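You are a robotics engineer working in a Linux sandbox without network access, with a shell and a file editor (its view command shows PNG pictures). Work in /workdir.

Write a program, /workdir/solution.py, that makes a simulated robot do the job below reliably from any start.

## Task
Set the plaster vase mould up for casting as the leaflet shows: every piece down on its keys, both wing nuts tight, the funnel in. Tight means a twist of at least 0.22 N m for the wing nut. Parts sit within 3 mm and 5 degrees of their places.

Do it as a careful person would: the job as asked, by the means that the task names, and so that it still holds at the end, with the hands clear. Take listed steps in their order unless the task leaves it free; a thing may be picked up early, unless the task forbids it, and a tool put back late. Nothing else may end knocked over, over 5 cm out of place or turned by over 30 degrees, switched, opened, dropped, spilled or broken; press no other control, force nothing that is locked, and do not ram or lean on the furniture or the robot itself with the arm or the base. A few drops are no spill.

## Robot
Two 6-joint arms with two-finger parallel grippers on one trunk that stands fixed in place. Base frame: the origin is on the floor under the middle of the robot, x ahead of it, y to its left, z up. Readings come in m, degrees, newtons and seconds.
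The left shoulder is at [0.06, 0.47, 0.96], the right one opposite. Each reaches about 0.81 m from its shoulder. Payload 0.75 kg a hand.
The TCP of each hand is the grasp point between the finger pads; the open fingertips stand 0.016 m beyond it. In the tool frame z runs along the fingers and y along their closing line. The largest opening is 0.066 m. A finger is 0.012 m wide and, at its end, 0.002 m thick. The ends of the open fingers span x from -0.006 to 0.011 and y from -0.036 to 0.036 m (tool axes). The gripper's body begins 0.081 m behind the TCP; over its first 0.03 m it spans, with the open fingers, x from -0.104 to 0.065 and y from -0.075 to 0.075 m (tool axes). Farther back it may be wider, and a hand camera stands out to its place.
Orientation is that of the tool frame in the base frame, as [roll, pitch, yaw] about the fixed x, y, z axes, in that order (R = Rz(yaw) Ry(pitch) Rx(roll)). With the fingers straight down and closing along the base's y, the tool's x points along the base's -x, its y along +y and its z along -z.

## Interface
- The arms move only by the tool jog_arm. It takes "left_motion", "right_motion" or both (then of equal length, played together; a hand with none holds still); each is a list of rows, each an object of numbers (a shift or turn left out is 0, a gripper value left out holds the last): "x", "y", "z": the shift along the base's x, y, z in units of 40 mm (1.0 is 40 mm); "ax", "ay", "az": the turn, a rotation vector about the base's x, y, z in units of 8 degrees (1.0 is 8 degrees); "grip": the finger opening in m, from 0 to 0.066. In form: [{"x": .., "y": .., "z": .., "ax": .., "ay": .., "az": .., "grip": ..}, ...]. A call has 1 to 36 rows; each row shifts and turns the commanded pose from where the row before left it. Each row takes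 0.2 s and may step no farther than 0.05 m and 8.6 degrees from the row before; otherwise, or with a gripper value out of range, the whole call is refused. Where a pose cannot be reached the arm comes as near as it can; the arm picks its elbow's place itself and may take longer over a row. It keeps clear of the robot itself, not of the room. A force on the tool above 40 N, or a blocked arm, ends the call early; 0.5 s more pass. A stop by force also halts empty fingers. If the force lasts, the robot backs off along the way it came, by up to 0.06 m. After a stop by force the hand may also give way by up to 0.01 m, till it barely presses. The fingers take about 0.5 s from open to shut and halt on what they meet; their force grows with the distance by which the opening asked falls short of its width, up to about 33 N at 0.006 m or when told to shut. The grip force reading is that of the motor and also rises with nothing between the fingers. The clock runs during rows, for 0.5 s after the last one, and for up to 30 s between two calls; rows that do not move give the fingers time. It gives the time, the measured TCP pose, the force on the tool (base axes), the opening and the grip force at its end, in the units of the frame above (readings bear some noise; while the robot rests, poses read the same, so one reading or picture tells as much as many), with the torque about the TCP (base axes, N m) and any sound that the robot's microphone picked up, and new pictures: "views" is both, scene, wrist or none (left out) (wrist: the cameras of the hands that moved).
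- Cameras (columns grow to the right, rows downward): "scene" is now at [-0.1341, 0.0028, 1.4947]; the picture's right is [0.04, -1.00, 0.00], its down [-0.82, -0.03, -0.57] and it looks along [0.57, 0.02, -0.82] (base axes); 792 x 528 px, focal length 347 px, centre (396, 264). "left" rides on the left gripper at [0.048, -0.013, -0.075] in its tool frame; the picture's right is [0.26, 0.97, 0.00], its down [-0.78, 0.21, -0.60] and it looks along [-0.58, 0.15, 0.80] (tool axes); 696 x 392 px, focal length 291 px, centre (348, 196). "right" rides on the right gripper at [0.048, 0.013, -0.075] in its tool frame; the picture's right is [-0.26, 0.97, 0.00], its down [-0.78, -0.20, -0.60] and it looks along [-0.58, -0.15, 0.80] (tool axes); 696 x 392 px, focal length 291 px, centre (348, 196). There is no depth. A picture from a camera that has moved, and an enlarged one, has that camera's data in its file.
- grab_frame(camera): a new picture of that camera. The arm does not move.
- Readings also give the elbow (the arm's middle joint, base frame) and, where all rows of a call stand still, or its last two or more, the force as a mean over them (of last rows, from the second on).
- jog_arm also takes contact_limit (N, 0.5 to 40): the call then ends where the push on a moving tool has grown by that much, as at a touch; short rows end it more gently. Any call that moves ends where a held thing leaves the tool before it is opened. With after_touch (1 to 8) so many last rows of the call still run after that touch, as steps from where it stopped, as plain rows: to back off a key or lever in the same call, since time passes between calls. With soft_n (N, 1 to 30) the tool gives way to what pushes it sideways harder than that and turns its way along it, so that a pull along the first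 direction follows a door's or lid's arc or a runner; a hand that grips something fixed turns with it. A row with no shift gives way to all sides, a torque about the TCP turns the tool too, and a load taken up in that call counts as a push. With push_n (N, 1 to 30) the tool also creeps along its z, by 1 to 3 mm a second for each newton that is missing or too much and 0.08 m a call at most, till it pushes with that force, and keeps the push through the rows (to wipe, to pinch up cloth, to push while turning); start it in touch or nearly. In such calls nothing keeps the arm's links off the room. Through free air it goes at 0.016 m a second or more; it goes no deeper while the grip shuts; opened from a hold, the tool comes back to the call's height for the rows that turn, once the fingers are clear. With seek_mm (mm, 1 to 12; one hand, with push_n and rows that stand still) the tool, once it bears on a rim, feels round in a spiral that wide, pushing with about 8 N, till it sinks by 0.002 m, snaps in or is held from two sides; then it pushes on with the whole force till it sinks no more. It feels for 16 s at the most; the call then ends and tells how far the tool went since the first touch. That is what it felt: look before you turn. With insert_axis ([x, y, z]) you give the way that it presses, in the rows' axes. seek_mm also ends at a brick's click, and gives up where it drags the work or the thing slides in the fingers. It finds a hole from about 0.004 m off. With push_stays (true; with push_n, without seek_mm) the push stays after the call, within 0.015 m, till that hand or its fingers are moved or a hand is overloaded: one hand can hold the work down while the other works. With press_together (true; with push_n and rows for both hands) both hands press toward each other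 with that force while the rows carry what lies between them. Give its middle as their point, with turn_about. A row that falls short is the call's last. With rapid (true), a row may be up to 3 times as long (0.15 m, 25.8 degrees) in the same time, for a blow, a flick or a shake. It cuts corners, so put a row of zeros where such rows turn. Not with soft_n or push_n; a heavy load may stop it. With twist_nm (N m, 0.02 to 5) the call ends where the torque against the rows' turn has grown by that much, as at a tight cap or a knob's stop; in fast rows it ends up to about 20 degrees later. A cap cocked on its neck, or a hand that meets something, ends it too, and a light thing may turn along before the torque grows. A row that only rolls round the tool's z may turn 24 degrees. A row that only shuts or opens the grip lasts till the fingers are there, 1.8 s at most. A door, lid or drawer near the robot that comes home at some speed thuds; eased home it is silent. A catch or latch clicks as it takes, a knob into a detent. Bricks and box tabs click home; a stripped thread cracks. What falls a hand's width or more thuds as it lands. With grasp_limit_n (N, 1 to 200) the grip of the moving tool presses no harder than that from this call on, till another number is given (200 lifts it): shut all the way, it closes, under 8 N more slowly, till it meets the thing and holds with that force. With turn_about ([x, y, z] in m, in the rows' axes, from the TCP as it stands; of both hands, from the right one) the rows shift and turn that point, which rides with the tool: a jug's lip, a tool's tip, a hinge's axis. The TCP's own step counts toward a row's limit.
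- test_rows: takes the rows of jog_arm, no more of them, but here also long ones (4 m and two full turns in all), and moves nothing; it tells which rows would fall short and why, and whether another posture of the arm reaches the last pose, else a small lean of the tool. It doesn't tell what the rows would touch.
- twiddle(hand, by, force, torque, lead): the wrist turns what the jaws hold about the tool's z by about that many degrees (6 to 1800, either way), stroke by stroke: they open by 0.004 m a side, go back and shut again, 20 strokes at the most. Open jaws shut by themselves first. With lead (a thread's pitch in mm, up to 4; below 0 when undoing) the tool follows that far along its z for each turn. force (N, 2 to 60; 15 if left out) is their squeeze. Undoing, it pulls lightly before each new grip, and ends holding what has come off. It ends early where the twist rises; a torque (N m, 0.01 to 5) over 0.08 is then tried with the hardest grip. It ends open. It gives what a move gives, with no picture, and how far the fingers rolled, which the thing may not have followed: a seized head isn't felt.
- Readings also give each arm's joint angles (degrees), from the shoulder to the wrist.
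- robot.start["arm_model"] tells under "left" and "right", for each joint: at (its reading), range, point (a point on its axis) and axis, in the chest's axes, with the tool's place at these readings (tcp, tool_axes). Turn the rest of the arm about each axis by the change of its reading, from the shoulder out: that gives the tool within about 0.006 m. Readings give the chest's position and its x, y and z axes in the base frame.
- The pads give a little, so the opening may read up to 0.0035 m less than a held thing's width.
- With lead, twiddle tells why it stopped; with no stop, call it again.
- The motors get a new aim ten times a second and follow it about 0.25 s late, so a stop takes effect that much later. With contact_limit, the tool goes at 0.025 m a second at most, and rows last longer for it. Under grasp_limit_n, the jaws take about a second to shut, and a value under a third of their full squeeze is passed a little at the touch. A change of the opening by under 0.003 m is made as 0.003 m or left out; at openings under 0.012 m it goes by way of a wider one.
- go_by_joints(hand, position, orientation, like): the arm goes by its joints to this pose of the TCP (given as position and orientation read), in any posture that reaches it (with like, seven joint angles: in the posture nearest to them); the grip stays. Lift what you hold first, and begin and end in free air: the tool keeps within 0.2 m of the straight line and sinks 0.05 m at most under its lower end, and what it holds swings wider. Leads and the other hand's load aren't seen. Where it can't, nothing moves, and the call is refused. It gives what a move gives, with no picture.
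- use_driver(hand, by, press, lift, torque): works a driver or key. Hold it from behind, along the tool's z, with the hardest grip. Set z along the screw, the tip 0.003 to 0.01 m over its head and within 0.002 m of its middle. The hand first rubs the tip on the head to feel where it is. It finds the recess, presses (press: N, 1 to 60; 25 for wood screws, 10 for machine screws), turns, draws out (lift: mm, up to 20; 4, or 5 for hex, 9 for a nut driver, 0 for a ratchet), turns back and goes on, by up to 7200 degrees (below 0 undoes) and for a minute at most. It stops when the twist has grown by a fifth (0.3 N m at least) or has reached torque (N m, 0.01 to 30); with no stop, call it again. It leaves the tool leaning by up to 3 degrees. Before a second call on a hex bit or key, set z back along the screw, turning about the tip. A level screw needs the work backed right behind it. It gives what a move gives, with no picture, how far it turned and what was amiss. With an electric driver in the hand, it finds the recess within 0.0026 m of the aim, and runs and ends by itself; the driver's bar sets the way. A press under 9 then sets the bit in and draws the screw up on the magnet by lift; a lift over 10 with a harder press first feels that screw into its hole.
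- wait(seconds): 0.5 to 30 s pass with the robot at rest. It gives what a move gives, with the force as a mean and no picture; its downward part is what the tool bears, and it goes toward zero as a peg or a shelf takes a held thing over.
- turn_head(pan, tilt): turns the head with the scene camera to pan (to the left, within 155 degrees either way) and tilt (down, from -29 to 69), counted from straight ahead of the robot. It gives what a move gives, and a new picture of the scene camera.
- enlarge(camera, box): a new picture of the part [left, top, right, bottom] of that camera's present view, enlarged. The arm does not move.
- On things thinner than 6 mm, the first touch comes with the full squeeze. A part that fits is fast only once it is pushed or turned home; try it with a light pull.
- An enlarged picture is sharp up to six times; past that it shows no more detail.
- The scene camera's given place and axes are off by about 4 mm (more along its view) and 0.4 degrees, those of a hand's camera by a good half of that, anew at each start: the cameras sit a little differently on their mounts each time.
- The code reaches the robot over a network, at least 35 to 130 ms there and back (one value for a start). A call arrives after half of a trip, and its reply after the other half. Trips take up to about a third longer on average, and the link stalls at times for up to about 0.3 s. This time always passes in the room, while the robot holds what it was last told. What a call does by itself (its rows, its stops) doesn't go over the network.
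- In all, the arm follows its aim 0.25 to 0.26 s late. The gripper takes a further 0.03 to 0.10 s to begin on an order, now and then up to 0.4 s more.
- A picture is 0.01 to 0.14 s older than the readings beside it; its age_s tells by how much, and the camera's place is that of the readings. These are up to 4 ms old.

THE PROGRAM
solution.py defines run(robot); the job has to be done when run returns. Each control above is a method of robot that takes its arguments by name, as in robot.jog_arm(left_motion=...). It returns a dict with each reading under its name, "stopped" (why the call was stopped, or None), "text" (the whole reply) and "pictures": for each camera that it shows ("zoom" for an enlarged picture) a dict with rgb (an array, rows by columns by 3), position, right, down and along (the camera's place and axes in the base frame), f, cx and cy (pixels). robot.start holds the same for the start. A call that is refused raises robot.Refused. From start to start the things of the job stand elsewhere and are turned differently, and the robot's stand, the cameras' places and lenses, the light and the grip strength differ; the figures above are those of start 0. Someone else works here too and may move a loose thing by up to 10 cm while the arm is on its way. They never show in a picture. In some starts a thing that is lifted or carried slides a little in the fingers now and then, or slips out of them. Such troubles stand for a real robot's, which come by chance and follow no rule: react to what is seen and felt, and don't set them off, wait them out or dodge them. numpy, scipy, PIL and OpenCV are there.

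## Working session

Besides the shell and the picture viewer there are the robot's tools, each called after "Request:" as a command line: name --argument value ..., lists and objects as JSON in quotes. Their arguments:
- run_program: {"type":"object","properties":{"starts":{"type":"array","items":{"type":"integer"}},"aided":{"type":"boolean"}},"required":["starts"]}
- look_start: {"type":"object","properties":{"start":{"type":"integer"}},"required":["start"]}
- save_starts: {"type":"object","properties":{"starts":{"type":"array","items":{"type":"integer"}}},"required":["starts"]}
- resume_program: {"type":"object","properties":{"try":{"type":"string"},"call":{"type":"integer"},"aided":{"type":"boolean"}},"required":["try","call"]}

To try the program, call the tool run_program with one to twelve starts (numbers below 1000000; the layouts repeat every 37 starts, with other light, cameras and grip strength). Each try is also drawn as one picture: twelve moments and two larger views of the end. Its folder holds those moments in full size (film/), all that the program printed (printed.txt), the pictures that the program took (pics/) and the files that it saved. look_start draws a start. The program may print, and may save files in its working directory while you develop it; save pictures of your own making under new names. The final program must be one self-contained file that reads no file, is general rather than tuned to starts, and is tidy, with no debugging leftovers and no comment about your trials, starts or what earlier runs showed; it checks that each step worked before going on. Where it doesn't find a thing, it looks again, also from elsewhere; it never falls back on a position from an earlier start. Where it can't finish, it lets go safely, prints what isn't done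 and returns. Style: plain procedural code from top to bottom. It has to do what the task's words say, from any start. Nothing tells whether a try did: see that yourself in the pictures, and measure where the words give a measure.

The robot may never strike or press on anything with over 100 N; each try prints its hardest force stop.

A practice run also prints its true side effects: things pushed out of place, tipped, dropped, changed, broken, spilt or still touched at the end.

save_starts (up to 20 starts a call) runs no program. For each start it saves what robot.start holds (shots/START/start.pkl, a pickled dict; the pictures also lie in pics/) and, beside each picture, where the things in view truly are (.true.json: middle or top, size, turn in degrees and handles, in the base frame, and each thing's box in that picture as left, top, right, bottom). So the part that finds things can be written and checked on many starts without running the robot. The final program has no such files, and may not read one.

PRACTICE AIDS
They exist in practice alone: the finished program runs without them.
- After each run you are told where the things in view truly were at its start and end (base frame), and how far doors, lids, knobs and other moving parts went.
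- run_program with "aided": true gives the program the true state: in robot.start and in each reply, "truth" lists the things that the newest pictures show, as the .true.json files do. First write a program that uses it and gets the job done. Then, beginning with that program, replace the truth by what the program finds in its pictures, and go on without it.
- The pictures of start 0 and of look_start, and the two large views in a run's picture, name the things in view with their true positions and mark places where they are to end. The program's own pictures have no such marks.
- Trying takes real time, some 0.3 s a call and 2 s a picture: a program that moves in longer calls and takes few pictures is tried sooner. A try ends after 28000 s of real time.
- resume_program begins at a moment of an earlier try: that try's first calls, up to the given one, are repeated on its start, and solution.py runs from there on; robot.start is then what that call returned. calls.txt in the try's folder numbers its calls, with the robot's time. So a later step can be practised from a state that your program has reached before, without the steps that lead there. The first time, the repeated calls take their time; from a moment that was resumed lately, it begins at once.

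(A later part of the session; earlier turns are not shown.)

```bash
cd /workdir/dev; cat p0_head.py p1_shapes.py p2_fit.py
```

```text
"""Sets the plaster vase mould up for casting: foot, halves, top, bar, wing nuts, funnel."""
import contextlib
import functools
import itertools
from types import SimpleNamespace

import cv2
import numpy as np
from scipy.spatial import ConvexHull
from scipy.spatial.transform import Rotation

MM = 0.001
X, Y, Z = np.eye(3)
np.set_printoptions(precision=4, suppress=True, linewidth=170)  # DBG
DBG = []  # DBG
SHOWN = [0]  # DBG
def show(view, poses, names, forms, tag, second=None):  # DBG
    ims = []  # DBG
    for v in (view, second) if second else (view,):  # DBG
        im = v["rgb"].clip(0, 255).astype("uint8")[..., ::-1].copy()  # DBG
        for n in names:  # DBG
            for p in visible_edges(v, poses, n, forms)[1]: cv2.circle(im, tuple((p * 16).astype(int).tolist()), 10, (0, 0, 255), -1, cv2.LINE_AA, 4)  # DBG
        ims.append(cv2.copyMakeBorder(im, 0, 528 - im.shape[0], 0, 0, cv2.BORDER_CONSTANT) if second else im)  # DBG
    SHOWN[0] += 1; cv2.imwrite(f"o{SHOWN[0]:03d}_{tag}.jpg", np.hstack(ims)); dbg(f"      [o{SHOWN[0]:03d}]")  # DBG
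def dbg(*a): DBG.append(' '.join(str(x) for x in a)); open('dbg.txt', 'a').write(DBG[-1] + '\n')  # DBG


# ---------------------------------------------------------------- poses

def pose(at=(0, 0, 0), turn=(0, 0, 0)):
    """A 4 x 4 pose from a position and a rotation vector in degrees."""
    T = np.eye(4)
    T[:3, :3] = cv2.Rodrigues(np.radians(np.array(turn, float)))[0]
    T[:3, 3] = at
    return T


def flat(x, y, z, yaw=0.0):
    return pose((x, y, z), (0, 0, yaw))


def inv(T):
    back = np.eye(4)
    back[:3, :3] = T[:3, :3].T
    back[:3, 3] = -T[:3, :3].T @ T[:3, 3]
    return back


def carry(T, points):
    return np.asarray(points) @ T[:3, :3].T + T[:3, 3]


def size(v):
    return float(np.linalg.norm(v))


def yaw_of(T):
    return float(np.degrees(np.arctan2(T[1, 0], T[0, 0])))


def tilt_of(T):
    return float(np.degrees(np.arccos(np.clip(T[2, 2], -1, 1))))


def wrap(angle, period=360.0):
    return (angle + period / 2) % period - period / 2


def gap(goal, now):
    """Shift (m) and turn (degrees), in the outer axes, that take one pose to another."""
    turn = Rotation.from_matrix(goal[:3, :3] @ now[:3, :3].T).as_rotvec(degrees=True)
    return goal[:3, 3] - now[:3, 3], turn


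def nudged(T, shift=(0, 0, 0), turn=(0, 0, 0)):
    """The pose shifted, and turned about its own origin, in the outer axes."""
    new = pose(T[:3, 3] + shift, turn)
    new[:3, :3] = new[:3, :3] @ T[:3, :3]
    return new


def raised(T, height):
    return nudged(T, (0, 0, height))


# ---------------------------------------------------------------- shapes (drawn in mm)
# An edge sample is a row: point, tangent, the normals of its two faces, 1 if it is a hollow edge.

def line(a, b, face1, face2, step=2.0):
    a, b = np.array(a, float), np.array(b, float)
    count = max(2, round(size(b - a) / step))
    points = a + np.outer((np.arange(count) + 0.5) / count, b - a)
    rest = np.r_[(b - a) / size(b - a), face1, face2, 0]
    return np.c_[points * MM, np.tile(rest, (count, 1))]


def arc(x, y, z, radius, face=1, wall=1, slope=0.0, hollow=0, span=360, step=2.0):
    """A level circle between a flat face (up or down) and a wall (outward or inward)."""
    count = max(8, round(np.radians(span) * radius / step))
    a = np.radians(span) * ((np.arange(count) + 0.5) / count - 0.5)
    c, s, o = np.cos(a), np.sin(a), np.zeros(count)
    return np.c_[(x + radius * c) * MM, (y + radius * s) * MM, o + z * MM, -s, c, o,
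                 o, o, o + face, wall * c, wall * s, o + slope, o + hollow]


def block(length, width, height, notch=(0, 0)):
    """Edges of a block; notch gives the radii of a cavity in its -x face, below and above."""
    a, b, edges = length / 2, width / 2, []
    for z, face, radius in ((0, -Z, notch[0]), (height, Z, notch[1])):
        edges.append(line((a, -b, z), (a, b, z), face, X))
        for s in (-1, 1):
            edges.append(line((-a, s * b, z), (a, s * b, z), face, s * Y))
            edges.append(line((-a, s * radius, z), (-a, s * b, z), face, -X))
    for sx, sy in itertools.product((-1, 1), repeat=2):
        edges.append(line((sx * a, sy * b, 0), (sx * a, sy * b, height), sx * X, sy * Y))
    return edges


def box(xs, ys, zs):
    return np.array(list(itertools.product(xs, ys, zs)), float)


def drum(x, y, z0, r0, z1, r1):
    a = np.radians(np.arange(0, 360, 45))
    return np.vstack([np.c_[x + r * np.cos(a), y + r * np.sin(a), 0 * a + z]
                      for z, r in ((z0, r0), (z1, r1))])


def solid(corners):
    """The planes of the convex body round these corners."""
    planes = ConvexHull(np.array(corners, float) * MM).equations
    return planes[np.unique(planes.round(6), axis=0, return_index=True)[1]]


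def shape(dims, edges, solids, cones=(), keys=(), period=180, tint=(0, 0, 0)):
    """cones are x, y, z0, r0, z1, r1; keys stand on the top face; period is the symmetry."""
    edges, cones, top = list(edges), list(cones), dims[2]
    for x, y in keys:
        edges += [arc(x, y, top + KEY_HEIGHT, KEY_TIP, slope=0.37),
                  arc(x, y, top, KEY_ROOT, slope=0.37, hollow=1)]
        cones.append((x, y, top, KEY_ROOT, top + KEY_HEIGHT, KEY_TIP))
    edges = np.vstack(edges)
    face = box(*(np.linspace(-0.4, 0.4, int(d / 12) + 2) * d for d in dims[:2]), [top]) * MM
    walls = [drum(x, y, z, r, z, r)[:8:2] * MM for x, y, z0, r0, z1, r1 in cones
             for z, r in np.linspace((z0, r0), (z1, r1), int((z1 - z0) / 6) + 2)]
    return {"dims": np.array(dims) * MM, "edges": edges, "period": period, "tint": np.array(tint),
            "cones": np.array(cones, float).reshape(-1, 6) * MM, "solids": [solid(s) for s in solids],
            "corners": np.vstack(solids) * MM, "face": face, "skin": np.vstack([edges[::3, :3], face] + walls)}


def slab(dims, extra=(), notch=(0, 0), solids=(), **more):
    body = box((-dims[0] / 2, dims[0] / 2), (-dims[1] / 2, dims[1] / 2), (0, dims[2]))
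    return shape(dims, block(*dims, notch) + list(extra), [body] + list(solids), **more)


def half(notch, keys, tint):
    return slab((56, 56, 36), [arc(-28, 0, 36, notch[1], wall=-1, span=180)], notch,
                keys=keys, period=360, tint=tint)


def wing_nut():
    edges = [arc(0, 0, HUB_TOP, 8.55, step=0.8), arc(0, 0, HUB_TOP, 4.4, wall=-1, step=0.5),
             arc(0, 0, 0, 9, face=-1, step=1.2)]
    solids = [drum(0, 0, 0, 8.8, HUB_TOP - 0.3, 8.8)]
    for s in (-1, 1):
        rim = [np.array([s * r, 0, z])
               for r, z in ((9, 2.3), (14, 3), (20, 14), (19, 19.9), (14, 19.9), (8.8, 11.4))]
        faces = [s * np.cross(b - a, Y) / size(b - a) * -1 for a, b in zip(rim, rim[1:])]
        for k, face in enumerate(faces):
            edges += [line(rim[k] + 1.9 * side, rim[k + 1] + 1.9 * side, face, side, 1.0)
                      for side in (Y, -Y)]
            if k:
                edges.append(line(rim[k] - 1.6 * Y, rim[k] + 1.6 * Y, faces[k - 1], face, 1.0))
        solids.append([p + 1.9 * side for p in rim for side in (Y, -Y)])
    return shape((40, 18, 20), edges, solids, [(0, 0, 0.5, 9, HUB_TOP - 0.5, 9)])


def funnel():
    edges = [arc(0, 0, 52, 25, step=1.5), arc(0, 0, 52, 23, wall=-1, slope=0.6, step=1.5),
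             arc(0, 0, 0, 7.2, face=-1, slope=-0.6, step=1.0), arc(0, 0, SPOUT, 13.3, face=-1, slope=-0.6)]
    return shape((50, 50, 52), edges,
                 [np.vstack([drum(0, 0, SPOUT, 13.3, 42, 25), drum(0, 0, 43, 25, 51.7, 25)]),
                  drum(0, 0, 3, 8.5, SPOUT, 8.5)],
                 [(0, 0, 3, 8.55, SPOUT, 8.55), (0, 0, SPOUT, 13.3, 42, 25), (0, 0, 42, 25, 52, 25)],
                 period=1, tint=(-1, 2, -1))


@functools.lru_cache
def gripper(opening):
    """The fingers' edges, and the bodies of fingers, rail, wrist and cameras, in the tool frame."""
    edges, solids = [], []
    for s in (-1, 1):
        mirror, out = np.array([1, s, 1]), np.array([0, opening / MM / 2, 0])
        a, b, c, d, e = ((np.array(p) + out) * mirror for p in FINGER_EDGES)
        edges += [line(a, (b[0], a[1], a[2]), -s * Y, Z, 0.5), line(a, c, -s * Y, -X), line(d, e, s * Y, X)]
        solids.append((np.vstack([box((-2, 10), (-0.5, 4), [16.5]), box((-27, 25), (5, 30), [-45]),
                                  box((-30, 30), (7, 32), [-68])]) + out) * mirror)
    solids += [box((-26, 26), (-77, 77), (-108, -78)), box((-40, 35), (-30, 30), (-230, -95)),
               box((44, 65), (-23, 23), (-97, -73)),
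               np.vstack([box([-104], (-23, 23), [-94]), box([-60], (-23, 23), [-112]),
                          box((-115, -40), (-23, 23), [-135]), box([-115], (-23, 23), [-115])])]
    return shape((0, 0, 0), edges, solids)


KEY_ROOT, KEY_TIP, KEY_HEIGHT = 5.45, 3.55, 5.6
ROD_X, ROD_TOP, HUB_TOP, SPOUT = 76, 148, 10.9, 24
FINGER_EDGES = [(-0.6, -0.6, 15), (7.5, -0.6, 15), (-13.9, 3.1, -22), (8.7, 2.8, 15), (16.4, 17.9, -22)]
SHAPES = {
    "base": shape((200, 110, 14),
                  block(199.8, 109.3, 13.7) + [arc(x, 0, ROD_TOP, 3.05, slope=1, step=0.7) for x in (-ROD_X, ROD_X)],
                  [box((-99.9, 99.9), (-54.6, 54.6), (0, 13.7))]
                  + [drum(x, 0, 14, 3.7, ROD_TOP - 1, 3.7) for x in (-ROD_X, ROD_X)],
                  cones=[(x, 0, low, r, high, r) for x in (-ROD_X, ROD_X)
                         for low, high, r in ((16, 116, 3.7), (120, ROD_TOP - 2, 3.95))],
                  keys=[(-40, 0), (40, 0)]),
    "foot": slab((112, 56, 18), keys=itertools.product((-45, 45), (-17, 17))),
    "blue": half((12, 19.8), [(3, -18), (3, 18)], (-1, 0, 1)),
    "pink": half((20, 9.4), [(17, -9.5), (17, 9.5)], (2, -1, -1)),
    "top": slab((112, 56, 16), [arc(0, 0, 16, 9.5, wall=-1, step=1)], tint=(1, 1, -2)),
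    "bar": slab((184, 36, 12), [arc(x, 0, 12, r, wall=-1, step=1)
                                for x, r in ((-ROD_X, 4.9), (0, 9.5), (ROD_X, 4.9))]),
    "nut": wing_nut(),
    "funnel": funnel(),
    "board": slab((800, 320, 10), [arc(200, 0, 26, 15, step=1), arc(200, 0, 26, 8, wall=-1, step=1)],
                  solids=[drum(200, 0, 10, 15, 25.7, 15)], cones=[(200, 0, 10, 15, 26, 15)], period=360),
}

PARTS = ["foot", "blue1", "blue2", "pink1", "pink2", "top", "bar", "nut1", "nut2", "funnel"]
FORMS = {name: SHAPES[name.rstrip("12")] for name in PARTS + ["base", "board"]}
TABLE, BOARD = 0.75, 0.76

# ---------------------------------------------------------------- fitting shapes to pictures
# A view rides on a rig (a hand or the head); poses maps the names of rigs and things to poses.

def camera_pose(picture):
    T = np.eye(4)
    axes = np.array([picture[k] for k in ("right", "down", "along")], float).T
    u, _, vt = np.linalg.svd(axes)
    T[:3, :3], T[:3, 3] = u @ vt, picture["position"]
    return T


def make_view(picture, rig, mount):
    return {"rig": rig, "mount": mount, "f": picture["f"], "blurs": {},
            "centre": np.array([picture["cx"], picture["cy"]]) - 0.5,
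            "rgb": np.asarray(picture["rgb"], np.float32)[..., :3]}


def blurred(view, step):
    if step not in view["blurs"]:
        view["blurs"][step] = cv2.GaussianBlur(view["rgb"], (0, 0), 0.8 * step)
    return view["blurs"][step]


def project(view, camera, points):
    """Pixels and depths of points."""
    q = (points - camera[:3, 3]) @ camera[:3, :3]
    depth = np.maximum(q[..., 2], 1e-3)
    return view["centre"] + view["f"] * q[..., :2] / depth[..., None], depth


def sample(image, pixels):
    pixels = pixels.astype(np.float32)
    return cv2.remap(image, pixels[..., 0], pixels[..., 1], cv2.INTER_LINEAR,
                     borderMode=cv2.BORDER_REPLICATE)


def within(view, pixels, margin=3):
    height, width = view["rgb"].shape[:2]
    return np.all((pixels >= margin) & (pixels <= (width - 1 - margin, height - 1 - margin)), axis=-1)


def hidden(points, eye, solids):
    """Which points lie behind one of the solids, given as (planes, pose); the eye's own housing aside."""
    behind = np.zeros(len(points), bool)
    for planes, T in solids:
        planes = planes @ inv(T) + (0, 0, 0, 0.2 * MM)
        at_eye = planes @ np.r_[eye, 1]
        if at_eye.max() > 0.005:
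            at_points = points @ planes[:, :3].T + planes[:, 3]
            rate = at_eye - at_points
            cross = -at_points / np.where(np.abs(rate) < 1e-12, 1e-12, rate)
            enter = np.where(rate < 0, cross, 0).max(axis=1)
            leave = np.where(rate >= 0, cross, 1).min(axis=1)
            behind |= np.maximum(enter, 0) < np.minimum(leave, 1)
    return behind


def outline(form, eye):
    """Points and tangents of the edges that face an eye, all in the thing's own frame."""
    edges = form["edges"]
    sight = eye - edges[:, :3]
    sight /= np.linalg.norm(sight, axis=1)[:, None]
    one, two = (np.sum(sight * edges[:, k:k + 3], axis=1) for k in (6, 9))
    low, high = np.minimum(one, two), np.maximum(one, two)
    shown = np.where(edges[:, 12] > 0, low > 0.05, high > 0.05)
    rows = [edges[shown, :6]]
    for x, y, z0, r0, z1, r1 in form["cones"]:
        spread = (r0 + (r1 - r0) / (z1 - z0) * (eye[2] - z0)) / np.hypot(eye[0] - x, eye[1] - y)
        if abs(spread) < 0.95:
            for side in (-1, 1):
                a = np.arctan2(eye[1] - y, eye[0] - x) + side * np.arccos(spread)
                ends = [np.array([x + r * np.cos(a), y + r * np.sin(a), z]) / MM
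                        for z, r in ((z0, r0), (z1, r1))]
                rows.append(line(*ends, Z, Z)[:, :6])
    rows = np.vstack(rows)
    return rows[:, :3], rows[:, 3:]


def visible_edges(view, poses, name, forms):
    """The thing's edge samples that a view shows: own points, pixels, picture normals, depths."""
    camera, T = poses[view["rig"]] @ view["mount"], poses[name]
    own, tangents = outline(forms[name], carry(inv(T), camera[:3, 3]))
    points = carry(T, own)
    pixels, depth = project(view, camera, points)
    along = project(view, camera, points + 1e-4 * tangents @ T[:3, :3].T)[0] - pixels
    length = np.linalg.norm(along, axis=1)
    keep = within(view, pixels) & (depth > 0.015) & (length * depth / view["f"] > 2e-5)
    keep[keep] = ~hidden(points[keep], camera[:3, 3], solids_of(poses, forms))
    normals = along[keep, ::-1] * (-1, 1) / length[keep, None]
    return own[keep], pixels[keep], normals, depth[keep]


def solids_of(poses, forms):
    return [(planes, poses[name]) for name, form in forms.items() if name in poses
            for planes in form["solids"]]


def edges_across(view, pixels, normals, spread):
    """Offsets and strengths of the picture's edges along each sample's normal."""
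    step = int(np.clip(np.median(spread) / 2.5, 1, 4))
    count = int(np.clip(3 * spread.max() / step + 2, 4, 30))
    offsets = step * np.arange(-count, count + 1.0)
    grid = pixels[:, None] + offsets[:, None] * normals[:, None]
    along = normals[:, None, ::-1] * (1, -1)
    colours = sum(sample(blurred(view, step), grid + k * step * along) for k in (-1.5, 0, 1.5)) / 3
    change = (colours[:, 2:] - colours[:, :-2]) / 2
    grey = change.mean(axis=2, keepdims=True)
    slope = np.linalg.norm(grey + 2 * (change - grey), axis=2)
    before, peak, after = slope[:, :-2], slope[:, 1:-1], slope[:, 2:]
    fine = 0.5 * (before - after) / np.minimum(before - 2 * peak + after, -1e-6)
    strength = np.where((peak >= before) & (peak > after), peak ** 2 / (peak ** 2 + 64), 0)
    return offsets[2:-2] + step * np.clip(fine, -0.5, 0.5), strength


def fit(links, poses, forms, free, spreads=(2.0, 1.2, 0.7, 0.4, 0.25)):
    """Moves the free poses till the edges of each (view, thing) link lie on the picture's.

    free maps a name to (expected pose, its slack in mm and degrees about the outer axes).
    Gives for each link the share of its samples that lie on an edge, and their number.
    """
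    column = {name: 6 * k for k, name in enumerate(free)}
    support = [(0.0, 0)] * len(links)
    for spread_mm in spreads:
        traces = []
        for k, (view, name) in enumerate(links):
            own, pixels, normals, depth = visible_edges(view, poses, name, forms)
            support[k] = (0.0, 0)
            if len(own) >= 4:
                spread = np.maximum(spread_mm * MM * view["f"] / depth, 0.8)
                traces.append((k, own, pixels, normals, spread,
                               *edges_across(view, pixels, normals, spread)))
        for _ in range(3):
            H, g = np.zeros((6 * len(free),) * 2), np.zeros(6 * len(free))
            for name, (expected, slack) in free.items():
                shift, turn = gap(expected, poses[name])
                weight = 1 / np.r_[np.array(slack[:3]) * MM, np.radians(slack[3:])] ** 2
                span = np.arange(6) + column[name]
                H[span, span] += weight
                g[span] += weight * np.r_[shift, np.radians(turn)]
            for k, own, pixels, normals, spread, offsets, strength in traces:
                view, name = links[k]
                camera, points = poses[view["rig"]] @ view["mount"], carry(poses[name], own)
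                now, depth = project(view, camera, points)
                miss = offsets - np.sum((now - pixels) * normals, axis=1)[:, None]
                pull = strength * np.exp(-0.5 * (miss / spread[:, None]) ** 2)
                total = pull.sum(axis=1)
                support[k] = (float(np.mean(pull.max(axis=1) > 0.15)), len(own))
                error = np.sum(pull * miss, axis=1) / (total + 1e-9)
                weight = total / (total + 0.2) / (1.0 + spread ** 2)
                inward = np.c_[normals * view["f"], -np.sum(normals * (now - view["centre"]), axis=1)]
                rate = inward / depth[:, None] @ camera[:3, :3].T
                J = np.zeros((len(own), len(g)))
                for key, sign in ((name, 1), (view["rig"], -1)):
                    if key in free:
                        lever = np.cross(points - poses[key][:3, 3], rate)
                        J[:, column[key]:column[key] + 6] += sign * np.c_[rate, lever]
                H += J.T @ (J * weight[:, None])
                g += J.T @ (weight * error)
            step = np.linalg.solve(H, g)
            for name, c in column.items():
                poses[name] = nudged(poses[name], step[c:c + 3], np.degrees(step[c + 3:c + 6]))
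    return support


def edge_maps(rgb, bins=8):
    """For each of some directions, how clearly an edge runs across it at each pixel."""
    smooth = cv2.GaussianBlur(rgb, (0, 0), 0.7)
    smooth = 2 * smooth - smooth.mean(axis=2, keepdims=True)
    gx, gy = (cv2.Sobel(smooth, cv2.CV_32F, *d) / 8 for d in ((1, 0), (0, 1)))
    xx, xy, yy = (np.einsum("ijk,ijk->ij", a, b) for a, b in ((gx, gx), (gx, gy), (gy, gy)))
    maps = []
    for a in np.arange(bins) * np.pi / bins:
        across = (xx - yy) * np.float32(np.cos(2 * a)) + xy * np.float32(2 * np.sin(2 * a))
        maps.append(across / (xx + yy + 100))
    return np.array(maps)


def votes(maps, pixels, normals, low, high):
    """Mean edge match of the samples for each whole shift from low up to high (column, row)."""
    bins, height, width = maps.shape
    total = np.zeros((high[1] - low[1], high[0] - low[0]), np.float32)
    which = np.round(np.arctan2(normals[:, 1], normals[:, 0]) * bins / np.pi).astype(int) % bins
    for (u, v), k in zip(np.round(pixels).astype(int) + low, which):
        u0, v0 = max(u, 0), max(v, 0)
        u1, v1 = min(u + total.shape[1], width), min(v + total.shape[0], height)
        if u1 > u0 and v1 > v0:
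            total[v0 - v:v1 - v, u0 - u:u1 - u] += maps[k, v0:v1, u0:u1]
    return total / max(len(pixels), 1)


def peaks(score, count, apart):
    """The (value, column, row) of the highest separate peaks."""
    score, found = score.copy(), []
    for _ in range(count):
        _, value, _, (u, v) = cv2.minMaxLoc(score)
        found.append((value, u, v))
        cv2.circle(score, (u, v), apart, -1.0, -1)
    return found


def likely_shifts(view, poses, names, forms, reach_mm, count=3):
    """Shifts across the view (m, outer axes) that bring the things' edges onto the picture's."""
    camera = poses[view["rig"]] @ view["mount"]
    seen = [visible_edges(view, poses, name, forms) for name in names]
    pixels, normals, depth = (np.concatenate([s[k] for s in seen]) for k in (1, 2, 3))
    if len(pixels) < 12:
        return []
    per_mm = view["f"] * MM / np.median(depth)
    cell_mm = np.clip(np.ptp(pixels, axis=0).max() / per_mm / 60, 0.6, 1.3)
    scale = min(1.0, 1 / (per_mm * cell_mm))
    maps = edge_maps(cv2.resize(view["rgb"], None, fx=scale, fy=scale, interpolation=cv2.INTER_AREA))
    maps = np.array([cv2.GaussianBlur(m, (0, 0), 1.0) for m in maps])
    reach = int(reach_mm * per_mm * scale) + 2
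    score = votes(maps, (pixels + 0.5) * scale - 0.5, normals, (-reach, -reach), (reach + 1, reach + 1))
    return [camera[:3, :2] @ (np.array([u, v]) - reach) * MM / (scale * per_mm)
            for _, u, v in peaks(score, count, 4)]
```

```bash
cd /workdir/dev; cat p3_arm.py p4_find.py
```

```text
# ---------------------------------------------------------------- the arms' kinematics

JOINTS = [0, 1, 3, 4, 5, 6]
PLAY = np.array([0.11, 0.8, 0.36, 0.14, 0.15, 0.15])  # degrees of aim that friction swallows
STILL = np.array([0.04, 0.1, 0.1, 0.1, 0.1, 0.15])  # a joint with less to turn is left to its friction
SAG = np.array([0, -0.9, -0.5, 0, 0.1, 0])  # the aim that bears the arm's weight, before any is learned
WIDE = 0.066


def read_pose(reply, hand):
    T = pose(reply[hand + "_position"])
    T[:3, :3] = Rotation.from_euler("xyz", reply[hand + "_orientation"], degrees=True).as_matrix()
    return T


def new_arm(start, hand):
    """An arm's geometry, from the robot's own model, and what is known of its state."""
    model, chest = start["arm_model"][hand], np.array(start["chest position"])
    points, read = np.array(model["point"])[JOINTS] + chest, read_pose(start, hand)
    tool = pose(model["tcp"] + chest)
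    tool[:3, :3] = Rotation.from_matrix(np.array(model["tool_axes"]).T).as_matrix()
    at = np.array(model["at"])[JOINTS]
    return SimpleNamespace(
        name=hand, side=1 if hand == "left" else -1, points=points, tool=tool, at=at,
        axes=np.array(model["axis"])[JOINTS], limits=np.array(model["range"])[JOINTS],
        shoulder=points[1], hand_length=size(tool[:3, 3] - points[4]),
        reach=size(points[2] - points[1]) + size(points[4] - points[2]),
        told_mount=inv(read) @ camera_pose(start["pictures"][hand]), mount=None,
        read=read, aim=read, angles=at, bias=SAG, doubt=10.0,
        error=(np.zeros(3), np.zeros(3)), width=start[hand + "_width"], held=None, hold=None, parked=False)


def forward(arm, angles):
    """The tool's pose at these joint angles, and its shift (m) and turn for a degree of each."""
    T, axes, points = np.eye(4), [], []
    for point, axis, change in zip(arm.points, arm.axes, angles - arm.at):
        axes.append(T[:3, :3] @ axis)
        points.append(carry(T, point))
        joint = pose(point, axis * change)
        joint[:3, 3] -= joint[:3, :3] @ point
        T = T @ joint
    T = T @ arm.tool
    return T, np.c_[np.radians(np.cross(axes, T[:3, 3] - np.array(points))), axes].T


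def solve_joints(arm, goal, angles):
    for _ in range(15):
        T, J = forward(arm, angles)
        step = np.linalg.lstsq(J, np.concatenate(gap(goal, T)), rcond=1e-7)[0]
        angles = angles + step * min(1.0, 25 / (np.abs(step).max() + 1e-9))
        if np.abs(step).max() < 1e-2:
            break
    return angles


def wrist_of(arm, T):
    """From the shoulder to the wrist, for this pose of the tool."""
    return T[:3, 3] - arm.hand_length * T[:3, 2] - arm.shoulder


def spare_reach(arm, T):
    return arm.reach - size(wrist_of(arm, T))


def posture(arm, T):
    """The elbow-up joint angles for a pose of the tool."""
    wrist = wrist_of(arm, T)
    azimuth = np.degrees(np.arctan2(wrist[1], wrist[0]))
    roll = arm.side * wrap(yaw_of(T) - 180 - azimuth)
    angles = solve_joints(arm, T, np.array([-arm.side * azimuth, 25, 85, 0, 65, roll]))
    angles[5] = wrap(angles[5])
    return angles


def upright(at, yaw, lean=0.0):
    """A pose of the tool with its fingers down; a lean takes the wrist toward the camera's side."""
    return pose(at, (0, 0, yaw)) @ pose(turn=(0, 180 - lean, 0))


def true_pose(arm):
    return nudged(arm.read, *arm.error)


def as_read(arm, T):
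    return nudged(T, -arm.error[0], -arm.error[1])


# ---------------------------------------------------------------- moving

def note(job, reply):
    """Takes in a reply's readings."""
    job.reply = reply
    for arm in job.arms:
        arm.read, arm.width = read_pose(reply, arm.name), reply[arm.name + "_width"]
        arm.angles = solve_joints(arm, arm.read, np.array(reply[arm.name + "_joint angles"])[JOINTS])
    return reply


def rows_of(plans):
    """For each step of the (arm, aims) pairs, a row for each arm; long steps are split."""
    steps = []
    for gaps in zip(*([gap(b, a) for a, b in zip([arm.aim] + aims, aims)] for arm, aims in plans)):
        count = int(max(max(size(shift) / 0.045, size(turn) / 8.3) for shift, turn in gaps)) + 1
        rows = [np.r_[shift / 0.04, turn / 8] / count for shift, turn in gaps]
        steps += [[dict(zip(("x", "y", "z", "ax", "ay", "az"), row.tolist())) for row in rows] for _ in range(count)]
    return steps


def jog(job, plans, grip=None, **options):
    """Plays the aims of (arm, aims) pairs together; tells whether all of it ran."""
    steps = rows_of(plans)
    for row in steps[0] if grip is not None else []:
        row["grip"] = float(grip)
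    for first in range(0, len(steps), 36):
        motions = {arm.name + "_motion": [step[k] for step in steps[first:first + 36]]
                   for k, (arm, _) in enumerate(plans)}
        reply = note(job, job.robot.jog_arm(views="none", **motions, **options))
        ran = not reply["stopped"] and "out of reach" not in reply["text"]
        if reply.get("sound"): dbg("SOUND", reply["sound"], reply["time_s"])  # DBG
        for arm, aims in plans:
            arm.aim, arm.doubt, arm.parked = (aims[-1], arm.doubt, False) if ran else (arm.read, 10.0, False)
        if not ran:
            dbg("STOPPED", reply["time_s"], reply["stopped"], [l for l in reply["text"].split("\n") if "reach" in l])  # DBG
            return False
    return True


def set_grip(job, arms, opening, **options):
    jog(job, [(arm, [arm.aim] * 3) for arm in arms], opening, **options)


def led_aims(arm, path):
    """Aims for a path of joint angles that lead each joint by its play, in the way it turns."""
    aims, turned, way = [], arm.angles, np.zeros(6)
    for angles in path:
        moves = np.abs(angles - turned) > STILL
        way, turned = np.where(moves, np.sign(angles - turned), way), np.where(moves, angles, turned)
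        aims.append(forward(arm, angles + arm.bias + way * PLAY)[0])
    return aims


def follow(job, paths, free=True, **options):
    """Moves (arm, joint path) pairs together. In free air a share of the miss at the end is learned,
    the larger the farther the arm has come."""
    for arm, path in paths:
        arm.doubt += 0.15 + (size(gap(forward(arm, path[-1])[0], arm.read)[0]) / 0.025) ** 2
    before = [arm.angles for arm, _ in paths]  # DBG
    ran = jog(job, [(arm, led_aims(arm, path + path[-1:])) for arm, path in paths], **options)
    for (arm, path), b in zip(paths, before): open("moves.txt", "a").write(f"{job.reply['time_s']} {arm.name[0]} {int(free)} n{len(path)} want {(path[-1] - b).round(2)} miss {(path[-1] - arm.angles).round(2)} bias {arm.bias.round(2)} d {arm.doubt:.1f} mm {(gap(arm.read, forward(arm, path[-1])[0])[0] / MM).round(1)}\n")  # DBG
    if ran and free:
        for arm, path in paths:
            miss = path[-1] - arm.angles
            arm.doubt = arm.doubt / (arm.doubt + 1)
            arm.bias = arm.bias + arm.doubt * miss * min(1.0, 2.5 / (np.abs(miss).max() + 1e-9))
    return ran


def eased(count):
    """Shares of a way, from rest to rest, that take no step longer than one in count."""
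    steps = np.minimum(np.minimum(np.arange(1, count + 3), np.arange(count + 2, 0, -1)), 3)
    return np.cumsum(steps) / steps.sum()


def straight(arm, angles, goal, step=0.012):
    """The joint path from these angles along a straight line to a pose, as the arm reads it."""
    start, path = forward(arm, angles)[0], []
    shift, turn = gap(goal, start)
    for share in eased(int(max(size(shift) / step, size(turn) / 3)) + 1):
        angles = solve_joints(arm, in_reach(arm, nudged(start, share * shift, share * turn), 0.003), angles)
        path.append(angles)
    return path


def swept(arm, angles, goal):
    """The joint path on which all joints turn evenly from these angles to those."""
    shares = np.linspace(0, 1, 6)[:, None]
    stations = [forward(arm, between)[0] for between in angles + shares * (goal - angles)]
    gaps = [gap(b, a) for a, b in zip(stations, stations[1:])]
    count = int(5 * max(max(size(shift) / 0.03, size(turn) / 6.5) for shift, turn in gaps)) + 1
    return list(angles + eased(count)[:, None] * (goal - angles))


def in_reach(arm, T, spare=0.008):
    """The pose, leant toward the shoulder as far as it takes to reach it."""
    for _ in range(60):
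        short = spare - spare_reach(arm, T)
        if short < 1e-4:
            break
        axis = np.cross(T[:3, 2], wrist_of(arm, T))
        T = nudged(T, turn=axis / size(axis) * min(2.0, short / 0.0035))
    return T


def shift_by(job, arm, shift, step=0.012, **options):
    return follow(job, [(arm, straight(arm, arm.angles, nudged(arm.read, shift), step))], **options)


def glide(job, arm, goal, step=0.012, **options):
    """Moves the tool along a straight line to a true pose."""
    return follow(job, [(arm, straight(arm, arm.angles, as_read(arm, goal), step))], **options)


def miss_of(arm, goal, points):
    """How far the worst of these points of the tool is off; its height counts less."""
    off = carry(goal, points) - carry(true_pose(arm), points)
    return max(np.linalg.norm(off[:, :2], axis=1).max(), 0.7 * np.abs(off[:, 2]).max())


def settle(job, arm, goal, points, slack):
    """Corrects the tool till these points of it are within the slack of a true pose."""
    for attempt in range(8):
        dbg("   settle", round(miss_of(arm, goal, points) / MM, 1), *((g * k).round(1) for g, k in zip(gap(goal, true_pose(arm)), (1000, 1))))  # DBG
        if miss_of(arm, goal, points) < slack * max(1, attempt / 4):
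            break
        if not glide(job, arm, goal):
            return False
    return miss_of(arm, goal, points) < 2.5 * slack


# ---------------------------------------------------------------- finding things

LEVEL = (6, 6, 0.2, 0.1, 0.1, 6)  # the slack of a thing that stands on a level top


def overhead(view, poses, centre, extent, cell):
    """A patch of the table as the same camera would show it if it looked straight down."""
    camera = poses[view["rig"]] @ view["mount"]
    down = pose(camera[:3, 3])
    down[:3, :3] = np.array([-Y, -X, -Z]).T
    columns, rows = np.meshgrid(np.arange(int(extent[1] / cell)), np.arange(int(extent[0] / cell)))
    corner = np.array(centre) + np.array(extent) / 2
    points = np.dstack([corner[0] - cell * rows, corner[1] - cell * columns, 0 * rows + BOARD])
    coarse = cell * view["f"] / size(np.r_[centre, BOARD] - camera[:3, 3])
    rgb = sample(cv2.GaussianBlur(view["rgb"], (0, 0), 0.4 * coarse), project(view, camera, points)[0])
    return {"rig": view["rig"], "mount": inv(poses[view["rig"]]) @ down, "maps": edge_maps(rgb), "rgb": rgb,
            "f": (camera[2, 3] - BOARD) / cell, "centre": (corner - camera[:2, 3])[::-1] / cell,
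            "middle": np.array(centre), "cell": cell}


def likely_poses(patch, poses, name, count):
    """The best (score, pose) guesses for a thing that stands anywhere in an overhead patch."""
    form, (rows, columns) = FORMS[name], patch["rgb"].shape[:2]
    floor = TABLE if name == "board" else BOARD
    level = form["dims"][2]
    maps = np.array([cv2.GaussianBlur(m, (0, 0), 1.0) for m in patch["maps"]])
    step = np.degrees(3 * patch["cell"] / (form["dims"][0] / 2))
    yaws = np.linspace(0, form["period"], int(form["period"] / step) + 2)[:-1]
    low, high, scores = (-(columns // 2), -(rows // 2)), (columns // 2, rows // 2), []
    for yaw in yaws:
        trial = {patch["rig"]: poses[patch["rig"]], name: flat(*patch["middle"], floor, yaw)}
        own, pixels, normals, _ = visible_edges(patch, trial, name, FORMS)
        near = np.flatnonzero(np.abs(own[:, 2] - level) < 0.021)
        near = near[np.linspace(0, len(near) - 1, min(len(near), 90)).astype(int)]
        scores.append(votes(maps, pixels[near], normals[near], low, high))
    height = (poses[patch["rig"]] @ patch["mount"])[2, 3] - floor - level
    return [(value, flat(*(patch["middle"] - (np.array([v, u]) + low[::-1]) * height / patch["f"]), floor,
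                         yaws[np.argmax([score[v, u] for score in scores])]))
            for value, u, v in peaks(np.max(scores, axis=0), count, 5)]


def footprint(name, T, margin=0.0):
    length, width = FORMS[name]["dims"][:2] + 2 * margin
    return tuple(T[:2, 3] / MM), (length / MM, width / MM), yaw_of(T)


def overlap(one, two):
    return cv2.rotatedRectangleIntersection(one, two)[0] != cv2.INTERSECT_NONE


def over_board(board, point, margin=0.0):
    return bool(np.all(np.abs(carry(inv(board), point)[:2]) < FORMS["board"]["dims"][:2] / 2 - margin))


def tint_fits(view, poses, name):
    form, camera = FORMS[name], poses[view["rig"]] @ view["mount"]
    colour = sample(view["rgb"], project(view, camera, carry(poses[name], form["face"]))[0][None])[0].mean(axis=0)
    return colour @ form["tint"] >= 0.5 * size(colour - colour.mean()) * size(form["tint"])


def enough(name):
    """The share of a thing's edges that a picture has to bear out."""
    return 0.58 if name == "funnel" else 0.72


def on_mould(poses, name):
    return name in PARTS and name in poses and poses[name][2, 3] > BOARD + 0.008


def placed(poses, name, T):
    """The poses with this thing at T; the base takes along what is on it."""
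    if name != "base" or name not in poses:
        return poses | {name: T}
    T = T @ flat(0, 0, 0, 180 * (abs(wrap(yaw_of(T) - yaw_of(poses[name]))) > 90))
    return poses | {part: T @ inv(poses[name]) @ poses[part] for part in PARTS if on_mould(poses, part)} | {name: T}


def check_guess(view, poses, name, guess):
    """Fits a thing from a guess; gives the share of its edges that the view bears out, and its pose.
    The share is None where the view shows too little of the place."""
    trial, eye = placed(poses, name, guess), (poses[view["rig"]] @ view["mount"])[:3, 3]
    (share, count), = fit([(view, name)], trial, FORMS, {name: (trial[name], LEVEL)}, (2.5, 1.5, 0.9, 0.6))
    middle = carry(trial[name], FORMS[name]["dims"] * Z / 2)
    if name != "board" and abs(guess[2, 3] - BOARD) < 0.004 and not over_board(poses["board"], middle, -0.002):
        lower = nudged(trial[name], (middle - eye) * (TABLE - guess[2, 3]) / (middle - eye)[2])
        return check_guess(view, poses, name, lower)
    if count < 0.3 * len(outline(FORMS[name], carry(inv(guess), eye))[0]):
        return None, guess
    return share * (1 if tint_fits(view, trial, name) else 0.7), trial[name]


def leaflet_frame(board):
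    """The middle of the board's far edge, with x pointing away; the leaflet stands behind it."""
    return flat(*board[:2, 3], TABLE, wrap(yaw_of(board) + 90, 180)) @ pose((FORMS["board"]["dims"][1] / 2, 0, 0))


def search(patches, poses, name):
    """Looks for a thing in (view, patch) pairs, where nothing else is known to be; gives its pose or None."""
    count = 16 if name.startswith("nut") else 6
    guesses = [(value, T, view) for view, patch in patches for value, T in likely_poses(patch, poses, name, count)]
    taken = [footprint(other, poses[other], -0.007) for other in ["base"] + PARTS
             if other in poses and other != name and not on_mould(poses, other)]
    checks = []
    for _, T, view in sorted(guesses, key=lambda guess: -guess[0]):
        behind = carry(inv(leaflet_frame(poses["board"])), T[:3, 3]) if "board" in poses else np.zeros(3)
        if (behind[0] < 0.06 or abs(behind[1]) > 0.3) and len(checks) < count and \
                not any(overlap(footprint(name, T, -0.005), place) for place in taken):
            checks.append(check_guess(view, poses, name, T))
    share, T = max(checks, key=lambda check: check[0] or 0.0, default=(None, None))
    dbg("  search", name, share and round(share, 2), T is not None and (T[:3, 3].round(3), round(yaw_of(T))))  # DBG
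    return T if (share or 0.0) > enough(name) else None


def find_missing(poses, missing, looks):
    """Searches (view, middle of a patch) pairs for the missing things; gives those that it doesn't find."""
    patches, left = {}, []
    for name in missing:
        cell = 0.001 if name.startswith("nut") else 0.0018
        if cell not in patches:
            patches[cell] = [(view, overhead(view, poses, middle, (0.5, 0.5), cell)) for view, middle in looks]
        found = search(patches[cell], poses, name)
        if found is None:
            left.append(name)
        else:
            poses.update(placed(poses, name, found))
    return left
```

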